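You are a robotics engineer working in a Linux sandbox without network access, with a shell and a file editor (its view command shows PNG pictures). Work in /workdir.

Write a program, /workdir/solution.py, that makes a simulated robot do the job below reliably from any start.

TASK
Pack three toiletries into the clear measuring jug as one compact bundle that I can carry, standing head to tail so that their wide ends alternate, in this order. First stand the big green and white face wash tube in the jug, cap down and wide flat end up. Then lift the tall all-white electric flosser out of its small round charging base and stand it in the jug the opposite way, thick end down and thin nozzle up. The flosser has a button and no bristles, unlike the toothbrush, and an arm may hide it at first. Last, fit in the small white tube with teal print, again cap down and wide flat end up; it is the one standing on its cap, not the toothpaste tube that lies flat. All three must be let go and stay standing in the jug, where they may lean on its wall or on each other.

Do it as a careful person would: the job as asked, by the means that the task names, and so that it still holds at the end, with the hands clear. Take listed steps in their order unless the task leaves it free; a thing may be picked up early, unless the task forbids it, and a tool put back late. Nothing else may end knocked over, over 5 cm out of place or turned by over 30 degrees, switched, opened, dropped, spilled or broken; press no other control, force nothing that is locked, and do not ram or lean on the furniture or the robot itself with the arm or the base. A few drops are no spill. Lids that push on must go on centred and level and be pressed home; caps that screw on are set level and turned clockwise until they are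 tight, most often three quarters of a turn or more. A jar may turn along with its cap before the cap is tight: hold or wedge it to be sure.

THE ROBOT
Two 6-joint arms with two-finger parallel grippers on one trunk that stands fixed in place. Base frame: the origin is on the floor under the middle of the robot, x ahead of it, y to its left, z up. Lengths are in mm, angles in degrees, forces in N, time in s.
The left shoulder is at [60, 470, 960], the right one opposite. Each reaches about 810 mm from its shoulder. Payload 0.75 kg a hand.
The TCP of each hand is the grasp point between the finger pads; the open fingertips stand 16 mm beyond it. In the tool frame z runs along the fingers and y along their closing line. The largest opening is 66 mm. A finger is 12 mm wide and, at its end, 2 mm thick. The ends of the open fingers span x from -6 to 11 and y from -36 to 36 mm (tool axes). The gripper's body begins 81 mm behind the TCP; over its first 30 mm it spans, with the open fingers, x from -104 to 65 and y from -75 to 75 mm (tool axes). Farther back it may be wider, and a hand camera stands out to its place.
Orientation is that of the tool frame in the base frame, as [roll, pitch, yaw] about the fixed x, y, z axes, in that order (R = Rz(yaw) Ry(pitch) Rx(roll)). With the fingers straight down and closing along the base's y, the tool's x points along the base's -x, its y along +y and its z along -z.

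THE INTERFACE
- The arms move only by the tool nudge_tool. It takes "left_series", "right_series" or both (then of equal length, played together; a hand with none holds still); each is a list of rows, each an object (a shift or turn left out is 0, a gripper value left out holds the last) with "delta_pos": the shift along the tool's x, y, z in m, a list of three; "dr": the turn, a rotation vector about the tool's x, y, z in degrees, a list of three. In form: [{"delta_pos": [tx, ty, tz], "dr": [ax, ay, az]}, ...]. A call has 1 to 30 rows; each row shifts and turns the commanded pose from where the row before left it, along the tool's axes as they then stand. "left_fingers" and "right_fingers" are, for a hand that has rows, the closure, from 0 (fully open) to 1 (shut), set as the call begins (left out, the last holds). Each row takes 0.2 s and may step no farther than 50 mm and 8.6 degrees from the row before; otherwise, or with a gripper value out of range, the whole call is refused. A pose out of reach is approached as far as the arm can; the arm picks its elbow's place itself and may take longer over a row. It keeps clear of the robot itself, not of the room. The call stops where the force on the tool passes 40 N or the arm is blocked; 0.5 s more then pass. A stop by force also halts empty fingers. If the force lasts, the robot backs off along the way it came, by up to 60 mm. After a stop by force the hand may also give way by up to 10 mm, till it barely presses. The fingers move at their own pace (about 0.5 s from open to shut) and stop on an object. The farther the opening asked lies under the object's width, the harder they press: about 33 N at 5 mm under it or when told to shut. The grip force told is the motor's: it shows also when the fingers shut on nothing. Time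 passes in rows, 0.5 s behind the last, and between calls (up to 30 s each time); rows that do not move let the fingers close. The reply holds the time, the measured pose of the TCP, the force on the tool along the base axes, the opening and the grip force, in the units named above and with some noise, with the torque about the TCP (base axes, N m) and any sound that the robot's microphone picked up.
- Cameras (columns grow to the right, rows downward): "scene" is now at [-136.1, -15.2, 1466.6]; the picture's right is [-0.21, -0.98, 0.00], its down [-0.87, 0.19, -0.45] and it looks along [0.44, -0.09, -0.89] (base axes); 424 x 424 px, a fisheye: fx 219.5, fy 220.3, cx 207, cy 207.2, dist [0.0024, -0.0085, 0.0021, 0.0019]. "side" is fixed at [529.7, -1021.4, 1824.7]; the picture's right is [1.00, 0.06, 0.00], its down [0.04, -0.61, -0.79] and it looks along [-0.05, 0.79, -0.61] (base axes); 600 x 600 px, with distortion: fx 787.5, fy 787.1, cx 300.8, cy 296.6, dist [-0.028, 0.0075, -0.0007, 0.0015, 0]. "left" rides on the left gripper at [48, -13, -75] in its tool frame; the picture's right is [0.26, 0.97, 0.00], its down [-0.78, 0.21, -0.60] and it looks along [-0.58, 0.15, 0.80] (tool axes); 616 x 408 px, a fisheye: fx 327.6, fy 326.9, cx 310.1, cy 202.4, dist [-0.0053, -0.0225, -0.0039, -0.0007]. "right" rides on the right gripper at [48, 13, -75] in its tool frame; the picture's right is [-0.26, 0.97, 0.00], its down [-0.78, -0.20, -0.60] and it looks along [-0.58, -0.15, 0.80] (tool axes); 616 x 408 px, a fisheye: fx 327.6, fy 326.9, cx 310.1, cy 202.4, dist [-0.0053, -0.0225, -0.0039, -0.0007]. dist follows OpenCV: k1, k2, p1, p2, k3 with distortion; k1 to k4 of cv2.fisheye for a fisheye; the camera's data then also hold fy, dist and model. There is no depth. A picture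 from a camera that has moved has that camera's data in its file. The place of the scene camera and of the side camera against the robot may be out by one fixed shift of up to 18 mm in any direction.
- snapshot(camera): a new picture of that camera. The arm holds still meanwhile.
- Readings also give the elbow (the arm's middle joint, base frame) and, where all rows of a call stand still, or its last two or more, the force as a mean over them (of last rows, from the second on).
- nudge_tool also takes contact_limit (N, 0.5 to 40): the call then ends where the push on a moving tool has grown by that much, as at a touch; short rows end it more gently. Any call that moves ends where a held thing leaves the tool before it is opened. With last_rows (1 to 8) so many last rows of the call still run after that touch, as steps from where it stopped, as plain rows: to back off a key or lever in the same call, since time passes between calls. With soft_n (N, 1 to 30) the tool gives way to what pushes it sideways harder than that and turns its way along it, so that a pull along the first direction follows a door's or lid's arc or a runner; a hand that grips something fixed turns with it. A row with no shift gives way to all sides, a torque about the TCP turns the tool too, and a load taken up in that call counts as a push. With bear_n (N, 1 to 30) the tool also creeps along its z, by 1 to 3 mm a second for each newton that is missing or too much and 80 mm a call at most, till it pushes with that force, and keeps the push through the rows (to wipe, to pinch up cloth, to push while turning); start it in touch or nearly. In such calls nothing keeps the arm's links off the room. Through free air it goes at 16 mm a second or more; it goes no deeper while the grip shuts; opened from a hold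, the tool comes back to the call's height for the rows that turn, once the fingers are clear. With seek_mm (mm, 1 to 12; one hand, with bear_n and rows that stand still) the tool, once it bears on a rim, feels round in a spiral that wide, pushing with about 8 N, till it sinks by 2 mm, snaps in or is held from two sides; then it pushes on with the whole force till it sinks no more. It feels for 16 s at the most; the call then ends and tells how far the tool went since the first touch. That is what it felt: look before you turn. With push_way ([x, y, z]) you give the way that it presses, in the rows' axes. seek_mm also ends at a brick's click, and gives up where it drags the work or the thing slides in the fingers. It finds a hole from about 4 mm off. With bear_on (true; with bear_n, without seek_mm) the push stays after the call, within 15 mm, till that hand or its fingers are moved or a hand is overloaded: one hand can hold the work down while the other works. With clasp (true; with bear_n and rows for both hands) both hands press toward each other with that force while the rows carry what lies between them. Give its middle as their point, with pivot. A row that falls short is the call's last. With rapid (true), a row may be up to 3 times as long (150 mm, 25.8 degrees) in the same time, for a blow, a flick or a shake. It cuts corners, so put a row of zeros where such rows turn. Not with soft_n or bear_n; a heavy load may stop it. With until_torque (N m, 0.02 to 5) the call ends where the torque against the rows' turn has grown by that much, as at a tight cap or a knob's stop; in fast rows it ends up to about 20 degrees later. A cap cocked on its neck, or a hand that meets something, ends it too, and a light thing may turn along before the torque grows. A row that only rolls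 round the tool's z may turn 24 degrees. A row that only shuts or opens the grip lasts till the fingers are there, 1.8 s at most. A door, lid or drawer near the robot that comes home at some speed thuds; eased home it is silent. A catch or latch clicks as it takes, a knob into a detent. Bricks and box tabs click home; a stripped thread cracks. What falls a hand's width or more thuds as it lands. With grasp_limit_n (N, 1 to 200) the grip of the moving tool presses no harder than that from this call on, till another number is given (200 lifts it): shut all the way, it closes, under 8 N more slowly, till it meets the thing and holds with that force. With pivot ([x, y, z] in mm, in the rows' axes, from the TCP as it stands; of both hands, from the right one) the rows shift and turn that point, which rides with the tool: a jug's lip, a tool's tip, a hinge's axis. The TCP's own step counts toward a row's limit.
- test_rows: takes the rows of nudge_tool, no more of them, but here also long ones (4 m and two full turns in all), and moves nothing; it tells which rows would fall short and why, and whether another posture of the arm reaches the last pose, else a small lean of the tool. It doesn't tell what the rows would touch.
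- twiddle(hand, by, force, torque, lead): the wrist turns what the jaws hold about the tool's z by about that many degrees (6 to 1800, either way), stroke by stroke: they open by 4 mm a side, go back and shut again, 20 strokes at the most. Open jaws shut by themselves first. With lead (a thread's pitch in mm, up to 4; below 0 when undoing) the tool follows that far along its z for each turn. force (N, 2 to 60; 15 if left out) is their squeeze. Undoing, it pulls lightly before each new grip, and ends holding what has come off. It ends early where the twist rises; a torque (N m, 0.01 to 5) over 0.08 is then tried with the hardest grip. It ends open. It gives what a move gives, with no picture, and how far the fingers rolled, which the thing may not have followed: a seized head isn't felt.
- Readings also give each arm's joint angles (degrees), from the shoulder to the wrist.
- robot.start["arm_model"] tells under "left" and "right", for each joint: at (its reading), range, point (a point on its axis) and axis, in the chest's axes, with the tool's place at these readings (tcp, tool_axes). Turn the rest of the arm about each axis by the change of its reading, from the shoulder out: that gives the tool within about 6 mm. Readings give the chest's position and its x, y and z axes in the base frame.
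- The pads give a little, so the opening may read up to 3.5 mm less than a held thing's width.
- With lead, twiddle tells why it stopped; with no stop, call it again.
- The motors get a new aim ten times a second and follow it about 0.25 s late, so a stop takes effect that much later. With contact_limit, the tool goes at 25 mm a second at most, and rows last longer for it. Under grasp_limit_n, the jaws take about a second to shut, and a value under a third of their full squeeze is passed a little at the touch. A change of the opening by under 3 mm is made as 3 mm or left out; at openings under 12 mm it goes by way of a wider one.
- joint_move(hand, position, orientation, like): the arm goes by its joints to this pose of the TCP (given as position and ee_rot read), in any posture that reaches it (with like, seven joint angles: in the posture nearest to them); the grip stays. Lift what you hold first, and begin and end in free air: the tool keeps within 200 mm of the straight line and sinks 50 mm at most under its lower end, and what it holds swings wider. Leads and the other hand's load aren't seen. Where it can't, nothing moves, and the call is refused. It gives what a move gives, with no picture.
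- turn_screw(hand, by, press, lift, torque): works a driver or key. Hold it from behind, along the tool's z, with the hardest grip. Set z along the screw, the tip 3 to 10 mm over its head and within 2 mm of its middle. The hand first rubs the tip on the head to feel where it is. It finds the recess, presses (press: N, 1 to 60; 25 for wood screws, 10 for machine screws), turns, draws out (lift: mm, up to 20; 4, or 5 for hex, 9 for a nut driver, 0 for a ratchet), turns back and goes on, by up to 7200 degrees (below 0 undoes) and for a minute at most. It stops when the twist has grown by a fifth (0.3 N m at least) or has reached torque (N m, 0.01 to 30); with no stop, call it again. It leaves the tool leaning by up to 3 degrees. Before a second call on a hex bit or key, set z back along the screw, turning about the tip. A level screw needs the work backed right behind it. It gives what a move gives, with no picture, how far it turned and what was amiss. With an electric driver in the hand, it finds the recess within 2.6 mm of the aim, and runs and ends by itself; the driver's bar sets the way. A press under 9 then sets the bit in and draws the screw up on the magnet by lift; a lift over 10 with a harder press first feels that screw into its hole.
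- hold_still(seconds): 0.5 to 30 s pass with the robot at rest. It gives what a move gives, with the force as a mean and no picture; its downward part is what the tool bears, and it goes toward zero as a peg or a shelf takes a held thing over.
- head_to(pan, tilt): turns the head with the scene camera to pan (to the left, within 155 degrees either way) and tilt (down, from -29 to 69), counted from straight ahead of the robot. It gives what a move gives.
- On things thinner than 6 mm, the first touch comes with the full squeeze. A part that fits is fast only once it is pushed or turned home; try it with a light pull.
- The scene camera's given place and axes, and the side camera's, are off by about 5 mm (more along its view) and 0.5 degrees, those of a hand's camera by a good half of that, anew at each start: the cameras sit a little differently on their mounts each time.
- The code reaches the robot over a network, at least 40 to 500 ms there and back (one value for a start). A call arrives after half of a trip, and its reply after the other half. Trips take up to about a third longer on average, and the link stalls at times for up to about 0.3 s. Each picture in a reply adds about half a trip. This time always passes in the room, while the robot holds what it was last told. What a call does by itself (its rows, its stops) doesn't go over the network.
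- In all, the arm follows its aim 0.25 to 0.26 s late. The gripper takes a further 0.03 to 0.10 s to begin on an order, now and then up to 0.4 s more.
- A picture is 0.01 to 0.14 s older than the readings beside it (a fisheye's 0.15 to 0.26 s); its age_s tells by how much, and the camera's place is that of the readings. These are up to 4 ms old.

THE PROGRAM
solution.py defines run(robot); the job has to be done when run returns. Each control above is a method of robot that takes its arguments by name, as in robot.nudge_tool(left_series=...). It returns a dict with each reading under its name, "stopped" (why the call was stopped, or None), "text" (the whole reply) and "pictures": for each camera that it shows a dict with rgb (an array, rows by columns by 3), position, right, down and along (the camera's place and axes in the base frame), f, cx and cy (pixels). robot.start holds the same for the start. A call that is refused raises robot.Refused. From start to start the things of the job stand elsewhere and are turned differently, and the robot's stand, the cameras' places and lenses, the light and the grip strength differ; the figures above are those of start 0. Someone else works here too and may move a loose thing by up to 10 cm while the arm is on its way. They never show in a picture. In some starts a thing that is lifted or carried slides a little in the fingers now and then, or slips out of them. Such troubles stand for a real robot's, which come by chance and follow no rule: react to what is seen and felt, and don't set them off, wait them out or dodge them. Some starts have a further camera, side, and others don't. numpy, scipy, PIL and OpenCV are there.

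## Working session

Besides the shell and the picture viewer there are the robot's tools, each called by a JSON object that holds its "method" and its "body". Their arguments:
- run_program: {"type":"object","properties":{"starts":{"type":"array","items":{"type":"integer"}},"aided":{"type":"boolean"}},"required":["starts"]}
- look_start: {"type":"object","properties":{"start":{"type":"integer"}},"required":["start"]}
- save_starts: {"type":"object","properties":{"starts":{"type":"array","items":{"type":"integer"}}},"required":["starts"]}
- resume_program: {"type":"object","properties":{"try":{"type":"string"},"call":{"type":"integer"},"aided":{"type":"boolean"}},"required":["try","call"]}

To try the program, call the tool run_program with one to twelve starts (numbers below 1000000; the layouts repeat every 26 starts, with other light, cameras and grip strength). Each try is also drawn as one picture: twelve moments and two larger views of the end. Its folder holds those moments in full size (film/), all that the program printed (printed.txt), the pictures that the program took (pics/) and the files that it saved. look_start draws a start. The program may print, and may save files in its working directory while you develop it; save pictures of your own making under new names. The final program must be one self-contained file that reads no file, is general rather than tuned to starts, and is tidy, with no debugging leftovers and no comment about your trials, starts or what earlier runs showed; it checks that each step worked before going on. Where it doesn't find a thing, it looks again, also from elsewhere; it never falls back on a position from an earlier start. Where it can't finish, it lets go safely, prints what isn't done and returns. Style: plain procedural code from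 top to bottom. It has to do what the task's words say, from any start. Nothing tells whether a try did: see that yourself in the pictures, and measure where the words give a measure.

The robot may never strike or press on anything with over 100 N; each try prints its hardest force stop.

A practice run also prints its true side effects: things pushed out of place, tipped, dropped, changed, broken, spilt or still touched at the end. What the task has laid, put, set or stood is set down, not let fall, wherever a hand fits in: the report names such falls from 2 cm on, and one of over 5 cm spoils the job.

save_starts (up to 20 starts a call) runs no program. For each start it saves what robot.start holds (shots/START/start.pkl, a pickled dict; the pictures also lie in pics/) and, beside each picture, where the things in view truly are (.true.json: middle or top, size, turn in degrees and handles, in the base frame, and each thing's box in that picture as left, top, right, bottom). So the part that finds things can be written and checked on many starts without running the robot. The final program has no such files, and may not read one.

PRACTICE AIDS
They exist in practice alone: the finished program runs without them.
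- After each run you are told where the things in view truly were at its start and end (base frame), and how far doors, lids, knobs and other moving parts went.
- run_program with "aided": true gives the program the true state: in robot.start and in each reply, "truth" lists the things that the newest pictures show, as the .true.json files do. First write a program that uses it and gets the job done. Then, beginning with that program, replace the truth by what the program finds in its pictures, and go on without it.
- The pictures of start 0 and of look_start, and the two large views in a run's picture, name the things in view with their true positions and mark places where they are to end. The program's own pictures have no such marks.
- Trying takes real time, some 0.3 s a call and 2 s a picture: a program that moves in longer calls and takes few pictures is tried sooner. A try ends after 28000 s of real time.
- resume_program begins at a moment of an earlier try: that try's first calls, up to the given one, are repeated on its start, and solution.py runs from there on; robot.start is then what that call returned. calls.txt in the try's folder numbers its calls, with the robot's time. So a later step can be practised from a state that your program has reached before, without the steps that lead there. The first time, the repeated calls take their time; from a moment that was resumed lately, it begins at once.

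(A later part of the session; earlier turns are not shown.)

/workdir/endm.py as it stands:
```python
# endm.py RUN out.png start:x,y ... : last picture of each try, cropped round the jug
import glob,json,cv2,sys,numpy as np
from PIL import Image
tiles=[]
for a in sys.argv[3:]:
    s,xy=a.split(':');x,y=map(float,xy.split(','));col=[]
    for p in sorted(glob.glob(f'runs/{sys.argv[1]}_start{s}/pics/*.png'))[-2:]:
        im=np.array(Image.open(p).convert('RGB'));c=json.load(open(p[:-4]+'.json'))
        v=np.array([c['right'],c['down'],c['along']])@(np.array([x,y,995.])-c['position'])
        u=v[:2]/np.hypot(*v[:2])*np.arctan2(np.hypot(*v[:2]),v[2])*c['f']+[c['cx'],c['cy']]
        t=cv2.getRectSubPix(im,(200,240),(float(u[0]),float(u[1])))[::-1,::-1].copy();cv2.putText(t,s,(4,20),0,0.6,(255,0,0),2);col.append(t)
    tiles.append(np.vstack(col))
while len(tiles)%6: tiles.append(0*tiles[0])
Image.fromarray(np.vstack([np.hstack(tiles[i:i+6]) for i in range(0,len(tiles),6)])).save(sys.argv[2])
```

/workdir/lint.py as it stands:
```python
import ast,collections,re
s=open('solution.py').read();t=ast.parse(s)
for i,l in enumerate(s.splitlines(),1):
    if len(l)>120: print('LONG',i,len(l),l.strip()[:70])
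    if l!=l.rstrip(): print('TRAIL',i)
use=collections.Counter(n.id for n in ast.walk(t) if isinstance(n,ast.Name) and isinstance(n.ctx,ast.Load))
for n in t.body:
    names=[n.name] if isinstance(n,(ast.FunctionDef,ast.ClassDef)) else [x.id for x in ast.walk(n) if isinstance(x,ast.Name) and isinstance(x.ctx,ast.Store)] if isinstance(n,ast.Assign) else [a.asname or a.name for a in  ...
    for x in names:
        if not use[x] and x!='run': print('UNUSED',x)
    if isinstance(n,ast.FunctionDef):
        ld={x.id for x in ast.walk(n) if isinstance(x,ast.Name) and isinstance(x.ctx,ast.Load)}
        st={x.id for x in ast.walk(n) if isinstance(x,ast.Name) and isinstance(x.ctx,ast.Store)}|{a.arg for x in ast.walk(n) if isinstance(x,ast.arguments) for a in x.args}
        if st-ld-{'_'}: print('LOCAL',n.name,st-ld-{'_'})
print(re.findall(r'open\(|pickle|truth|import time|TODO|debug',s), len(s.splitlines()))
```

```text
truly, at the start (base frame, mm): face wash tube middle [405.0, 0.0, 970.0], turned 168.0 degrees; jug top [450.0, -143.0, 904.0], turned -125.0 degrees; power flosser middle [778.0, 316.0, 1036.0], turned -78.0 degrees; muscle gel tube middle [465.0, -301.0, 956.0], turned 107.0 degrees; measuring jug middle [442.0, -155.0, 972.0], turned -125.0 degrees; hairbrush middle [444.0, 172.0, 930.0], turned -7.0 degrees; white face cloth middle [479.0, 190.0, 907.0], its own corners [[336.0, 98.0, 905.0], [340.0, 102.0, 910.0], [639.0, 136.0, 908.0], [636.0, 139.0, 903.0]], 50% lying open; box clasp middle [602.0, -52.0, 944.0], turned to -0.0 degrees (shut 0.0, open 80.0); bandage box middle [628.0, -220.0, 951.0], turned -90.0 degrees; wrapped bandage middle [633.0, -219.0, 944.0], its own corners [[591.0, -204.0, 902.0], [591.0, -234.0, 902.0], [662.0, -234.0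, 996.0], [662.0, -204.0, 996.0]], 68% lying open; wrapped bandage middle [639.0, -221.0, 949.0], its own corners [[602.0, -206.0, 902.0], [602.0, -236.0, 902.0], [665.0, -236.0, 1004.0], [665.0, -206.0, 1004.0]], 60% lying open; wrapped bandage middle [645.0, -219.0, 954.0], its own corners [[614.0, -204.0, 902.0], [614.0, -234.0, 902.0], [667.0, -234.0, 1010.0], [667.0, -204.0, 1010.0]], 49% lying open; wrapped bandage middle [649.0, -221.0, 957.0], its own corners [[622.0, -206.0, 902.0], [622.0, -236.0, 902.0], [668.0, -236.0, 1014.0], [668.0, -206.0, 1014.0]], 45% lying open; wrapped bandage middle [651.0, -219.0, 958.0], its own corners [[629.0, -204.0, 902.0], [629.0, -234.0, 902.0], [669.0, -234.0, 1017.0], [669.0, -204.0, 1017.0]], 42% lying open
truly, at the end (base frame, mm): face wash tube middle [460.0, -166.0, 974.0], turned -141.0 degrees; power flosser middle [471.0, -121.0, 1023.0], turned -107.0 degrees; muscle gel tube middle [429.0, -141.0, 960.0], turned 158.0 degrees; measuring jug middle [442.0, -155.0, 972.0], turned -125.0 degrees; flosser button middle [458.0, -117.0, 1026.0], slid to -0.0 (shut 0.0, open 2.0); white face cloth middle [479.0, 190.0, 907.0], its own corners [[336.0, 98.0, 905.0], [340.0, 102.0, 910.0], [639.0, 136.0, 908.0], [636.0, 139.0, 903.0]], 50% lying open; hairbrush middle [444.0, 172.0, 930.0], turned -7.0 degrees
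truly, parts that move: box clasp turns from 0 (shut) to 80 (open) degrees: -0 at the start, -0 to -0 on the way, -0 at the end; top vanity drawer slides from 0 (shut) to 380 (open) mm: 0 at the start, 0 to 0 on the way, 0 at the end; mirror light knob turns from 0 (shut) to 90 (open) degrees: 0 at the start, 0 to 0 on the way, 0 at the end; lighted mirror head turns from -10 (shut) to 32 (open) degrees: 29.6 at the start, 29.6 to 29.6 on the way, 29.6 at the end; flosser button slides from 0 (shut) to 2 (open) mm: -0 at the start, -0 to -0 on the way, -0 at the end; soap pump slides from 0 (shut) to 12 (open) mm: -0 at the start, -0 to -0 on the way, -0 at the end; corner tap lever turns from 0 (shut) to 24 (open) degrees: -0 at the start, -0 to -0 on the way, -0 at the end; white mirror head turns from -15 (shut) to 35 (open) degrees: 17.1 at the start, 17.1 to 17.1 on the way, 17.1 at the end
Setback with the small tube: it has slipped out of the fingers
All three stand in the jug.

start 84: the program ran to its end; ended at 447 s after 168 calls; force stops 0; side effects: none; picture: runs/031_start84/film.png
truly, at the start (base frame, mm): face wash tube middle [372.0, -10.0, 970.0], turned -48.0 degrees; jug top [302.0, -209.0, 904.0], turned 86.0 degrees; power flosser middle [728.0, 266.0, 1036.0], turned -78.0 degrees; muscle gel tube middle [434.0, -266.0, 956.0], turned 93.0 degrees; measuring jug middle [303.0, -194.0, 972.0], turned 86.0 degrees; hairbrush middle [394.0, 122.0, 930.0], turned -7.0 degrees; white face cloth middle [429.0, 140.0, 907.0], its own corners [[286.0, 48.0, 905.0], [290.0, 52.0, 910.0], [589.0, 86.0, 908.0], [586.0, 89.0, 903.0]], 50% lying open; box clasp middle [552.0, -102.0, 944.0], turned to -0.0 degrees (shut 0.0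, open 80.0); bandage box middle [578.0, -270.0, 951.0], turned -90.0 degrees; wrapped bandage middle [583.0, -269.0, 944.0], its own corners [[541.0, -254.0, 902.0], [541.0, -284.0, 902.0], [612.0, -284.0, 996.0], [612.0, -254.0, 996.0]], 68% lying open; wrapped bandage middle [589.0, -271.0, 949.0], its own corners [[552.0, -256.0, 902.0], [552.0, -286.0, 902.0], [615.0, -286.0, 1004.0], [615.0, -256.0, 1004.0]], 60% lying open; wrapped bandage middle [595.0, -269.0, 954.0], its own corners [[564.0, -254.0, 902.0], [564.0, -284.0, 902.0], [617.0, -284.0, 1010.0], [617.0, -254.0, 1010.0]], 49% lying open; wrapped bandage middle [599.0, -271.0, 957.0], its own corners [[572.0, -256.0, 902.0], [572.0, -286.0, 902.0], [618.0, -286.0, 1014.0], [618.0, -256.0, 1014.0]], 45% lying open; wrapped bandage middle [601.0, -269.0, 958.0], its own corners [[579.0, -254.0, 902.0], [579.0, -284.0, 902.0], [619.0, -284.0, 1017.0], [619.0, -254.0, 1017.0]], 42% lying open; tub lid middle [657.0, -154.0, 1038.0], turned -72.0 degrees; body butter tub middle [657.0, -154.0, 1012.0], turned -72.0 degrees
truly, at the end (base frame, mm): face wash tube middle [309.0, -231.0, 974.0], turned -155.0 degrees; jug top [302.0, -209.0, 904.0], turned 86.0 degrees; power flosser middle [318.0, -185.0, 1023.0], turned -122.0 degrees; muscle gel tube middle [271.0, -206.0, 960.0], turned 165.0 degrees; flosser button middle [306.0, -177.0, 1026.0], slid to -0.0 (shut 0.0, open 2.0); measuring jug middle [303.0, -194.0, 972.0], turned 86.0 degrees; bandage box middle [578.0, -270.0, 951.0], turned -90.0 degrees; wrapped bandage middle [583.0, -269.0, 944.0], its own corners [[541.0, -254.0, 902.0], [541.0, -284.0, 902.0], [612.0, -284.0, 996.0], [612.0, -254.0, 996.0]], 68% lying open; wrapped bandage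 middle [589.0, -271.0, 949.0], its own corners [[552.0, -256.0, 902.0], [552.0, -286.0, 902.0], [615.0, -286.0, 1004.0], [615.0, -256.0, 1004.0]], 60% lying open; wrapped bandage middle [595.0, -269.0, 954.0], its own corners [[564.0, -254.0, 902.0], [564.0, -284.0, 902.0], [617.0, -284.0, 1010.0], [617.0, -254.0, 1010.0]], 49% lying open; wrapped bandage middle [599.0, -271.0, 957.0], its own corners [[572.0, -256.0, 902.0], [572.0, -286.0, 902.0], [618.0, -286.0, 1014.0], [618.0, -256.0, 1014.0]], 45% lying open; white face cloth middle [429.0, 140.0, 907.0], its own corners [[286.0, 48.0, 905.0], [290.0, 52.0, 910.0], [589.0, 86.0, 908.0], [586.0, 89.0, 903.0]], 50% lying open; wrapped bandage middle [601.0, -269.0, 958.0], its own corners [[579.0, -254.0, 902.0], [579.0, -284.0, 902.0], [619.0, -284.0, 1017.0], [619.0, -254.0, 1017.0]], 42% lying open; hairbrush middle [394.0, 122.0, 930.0], turned -7.0 degrees
truly, parts that move: box clasp turns from 0 (shut) to 80 (open) degrees: -0 at the start, -0 to -0 on the way, -0 at the end; mirror light knob turns from 0 (shut) to 90 (open) degrees: 0 at the start, 0 to 0 on the way, 0 at the end; lighted mirror head turns from -10 (shut) to 32 (open) degrees: 29.6 at the start, 29.6 to 29.6 on the way, 29.6 at the end; top vanity drawer slides from 0 (shut) to 380 (open) mm: 0 at the start, 0 to 0 on the way, 0 at the end; jewelry box lid turns from 0 (shut) to 92 (open) degrees: -0 at the start, -0 to -0 on the way, -0 at the end; flosser button slides from 0 (shut) to 2 (open) mm: -0 at the start, -0 to -0 on the way, -0 at the end; soap pump slides from 0 (shut) to 12 (open) mm: -0 at the start, -0 to -0 on the way, -0 at the end; corner tap lever turns from 0 (shut) to 24 (open) degrees: -0 at the start, -0 to -0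 on the way, -0 at the end
Setback with the small tube: it has slipped out of the fingers
All three stand in the jug.
```

```bash
cd /workdir; python3 endm.py 031 v/end031.png 73:380,-162 74:512,-45 75:462,94 76:325,-53 77:409,-58 78:378,-138 79:472,-132 80:438,-114 81:441,19 82:468,-99 83:450,-143 84:302,-209; md5sum solution.py runs/030_start61/solution.py runs/031_start84/solution.py; python3 lint.py; grep -H Setback runs/03[01]*/printed.txt; grep -c "" runs/031_start81/calls.txt; grep -n "#" solution.py | grep -v "# -----"
```

```text
27ee83ac1d48a5dcd406c203655c4f36  solution.py
27ee83ac1d48a5dcd406c203655c4f36  runs/030_start61/solution.py
27ee83ac1d48a5dcd406c203655c4f36  runs/031_start84/solution.py
[] 1637
runs/030_start61/printed.txt:Setback with the flosser: it has slid in the fingers
runs/030_start62/printed.txt:Setback with the face wash: it has slipped out of the fingers
runs/030_start62/printed.txt:Setback with the flosser: it has slid in the fingers
runs/030_start62/printed.txt:Setback with the small tube: it has slid in the fingers
runs/030_start68/printed.txt:Setback with the small tube: it has slipped out of the fingers
runs/031_start76/printed.txt:Setback with the face wash: it has slipped out of the fingers
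runs/031_start81/printed.txt:Setback with the face wash: it has slipped out of the fingers
runs/031_start81/printed.txt:Setback with the face wash: it has slipped out of the fingers
runs/031_start83/printed.txt:Setback with the small tube: it has slipped out of the fingers
runs/031_start84/printed.txt:Setback with the small tube: it has slipped out of the fingers
242
83:# Degrees by which each joint trails its aim for each mm of its lever, as its angle falls and as it rises.
383:# Each thing's frame has its origin in the middle of its foot and z along its axis; x runs along
384:# a tube's flat end or toward the jug's handle. A profile lists height, half width, half thickness.
671:# A stance is the row x, y, z, heading, dip of a hand whose fingers close level.
672:# A grip is: the thing's name, the grasp point from its foot (x along the heading, z along its axis), the
673:# hand's dip at which it is upright, and its turn about its axis (90 for a tube that is held by its edges).
802:# A plan for one thing is the row: its spot in the jug (x, y), the hand's heading there, its dip,
803:# the thing's lean as it enters, the shift (x, y) of its foot as it enters, the height of the foot
804:# over the jug's floor at the release, the hand's heading at the grasp, the thing's lean at the release,
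805:# the height on the thing of the grasp point.
963:# The ways to take a lying tube so that it can be turned upright: heading from its axis, dip, leeway of the dip.
```

View /workdir/v/end031.png

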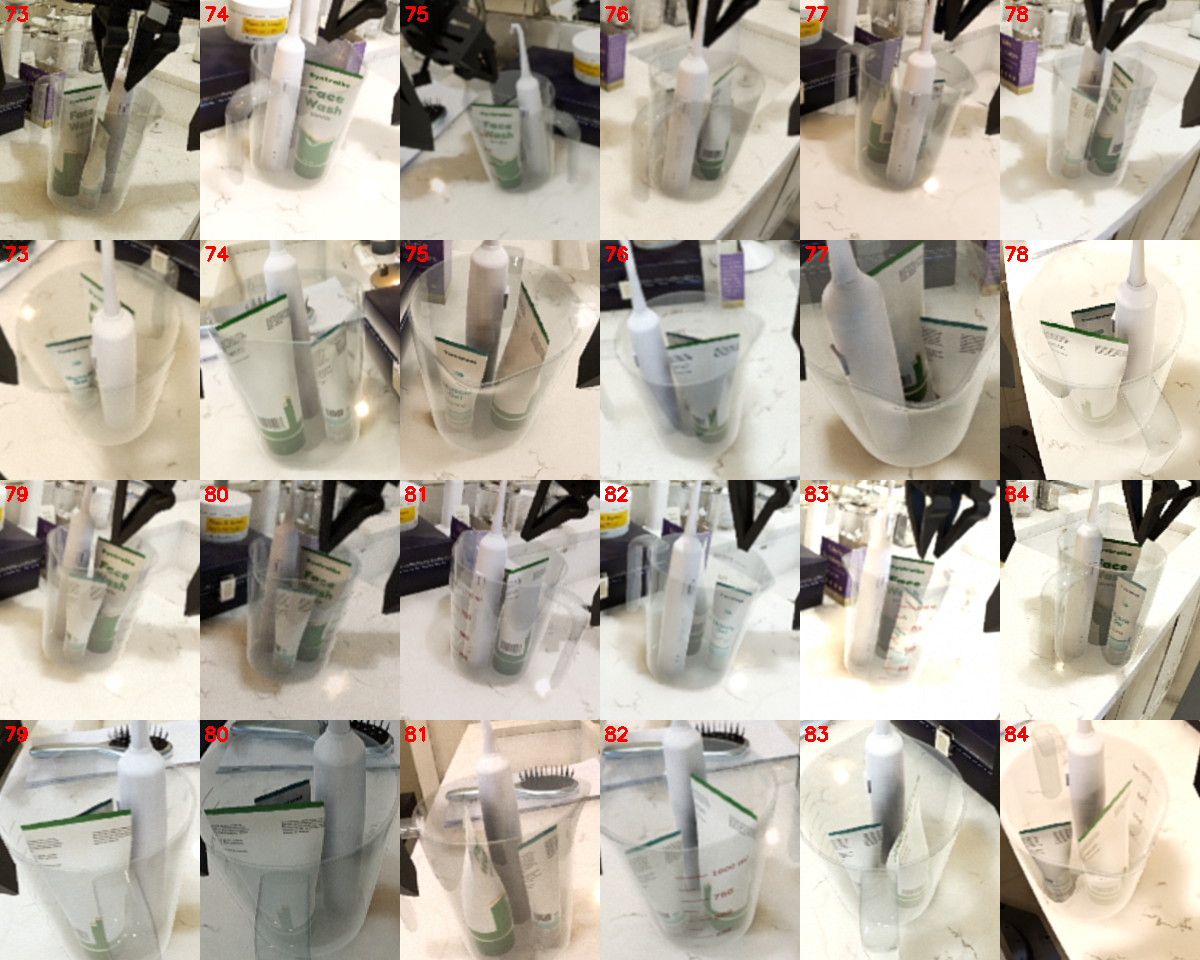

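View /workdir/runs/031_start81/film.png

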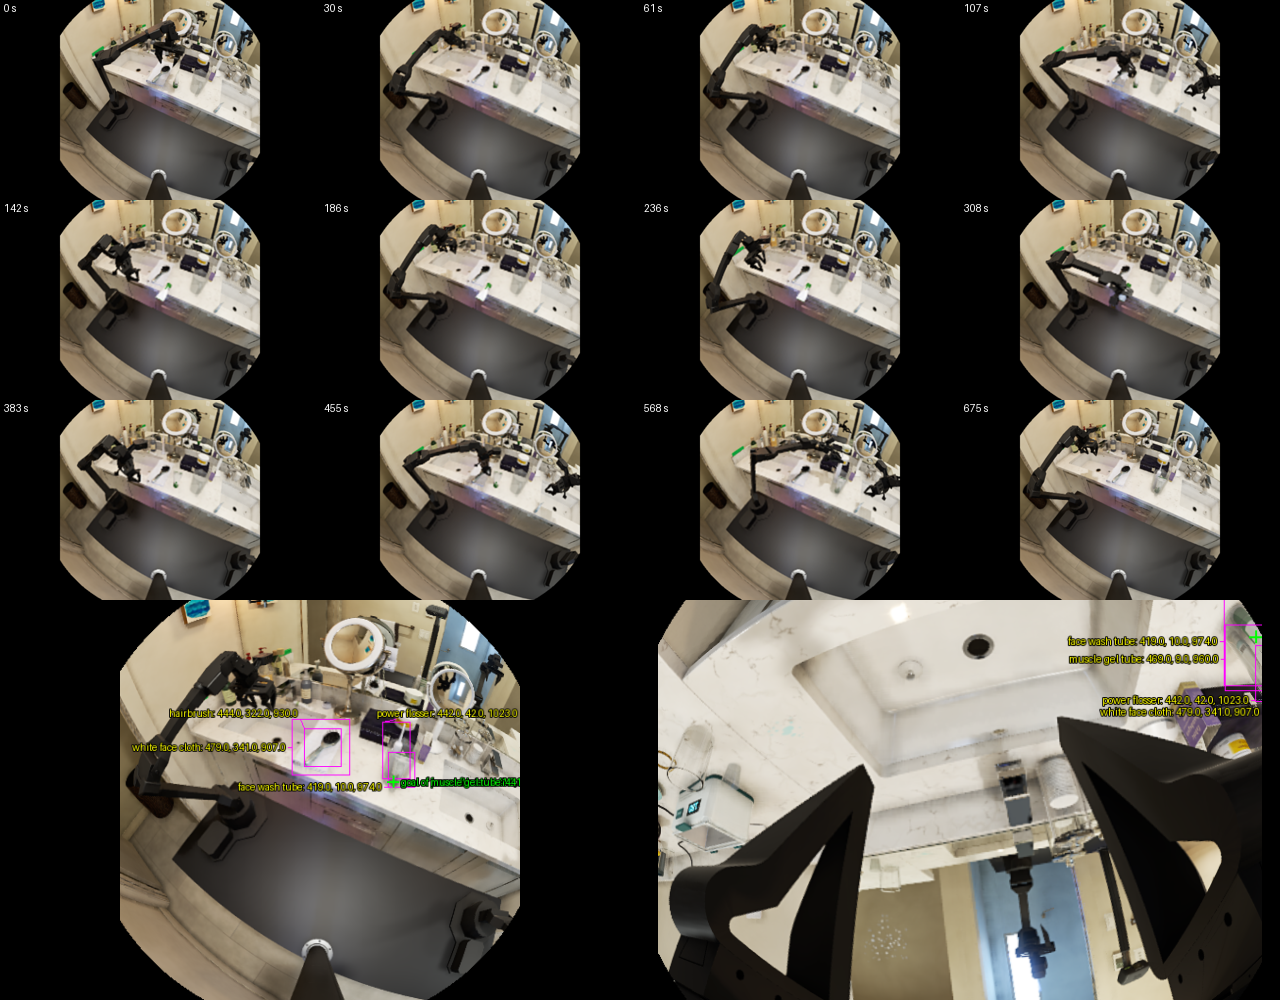

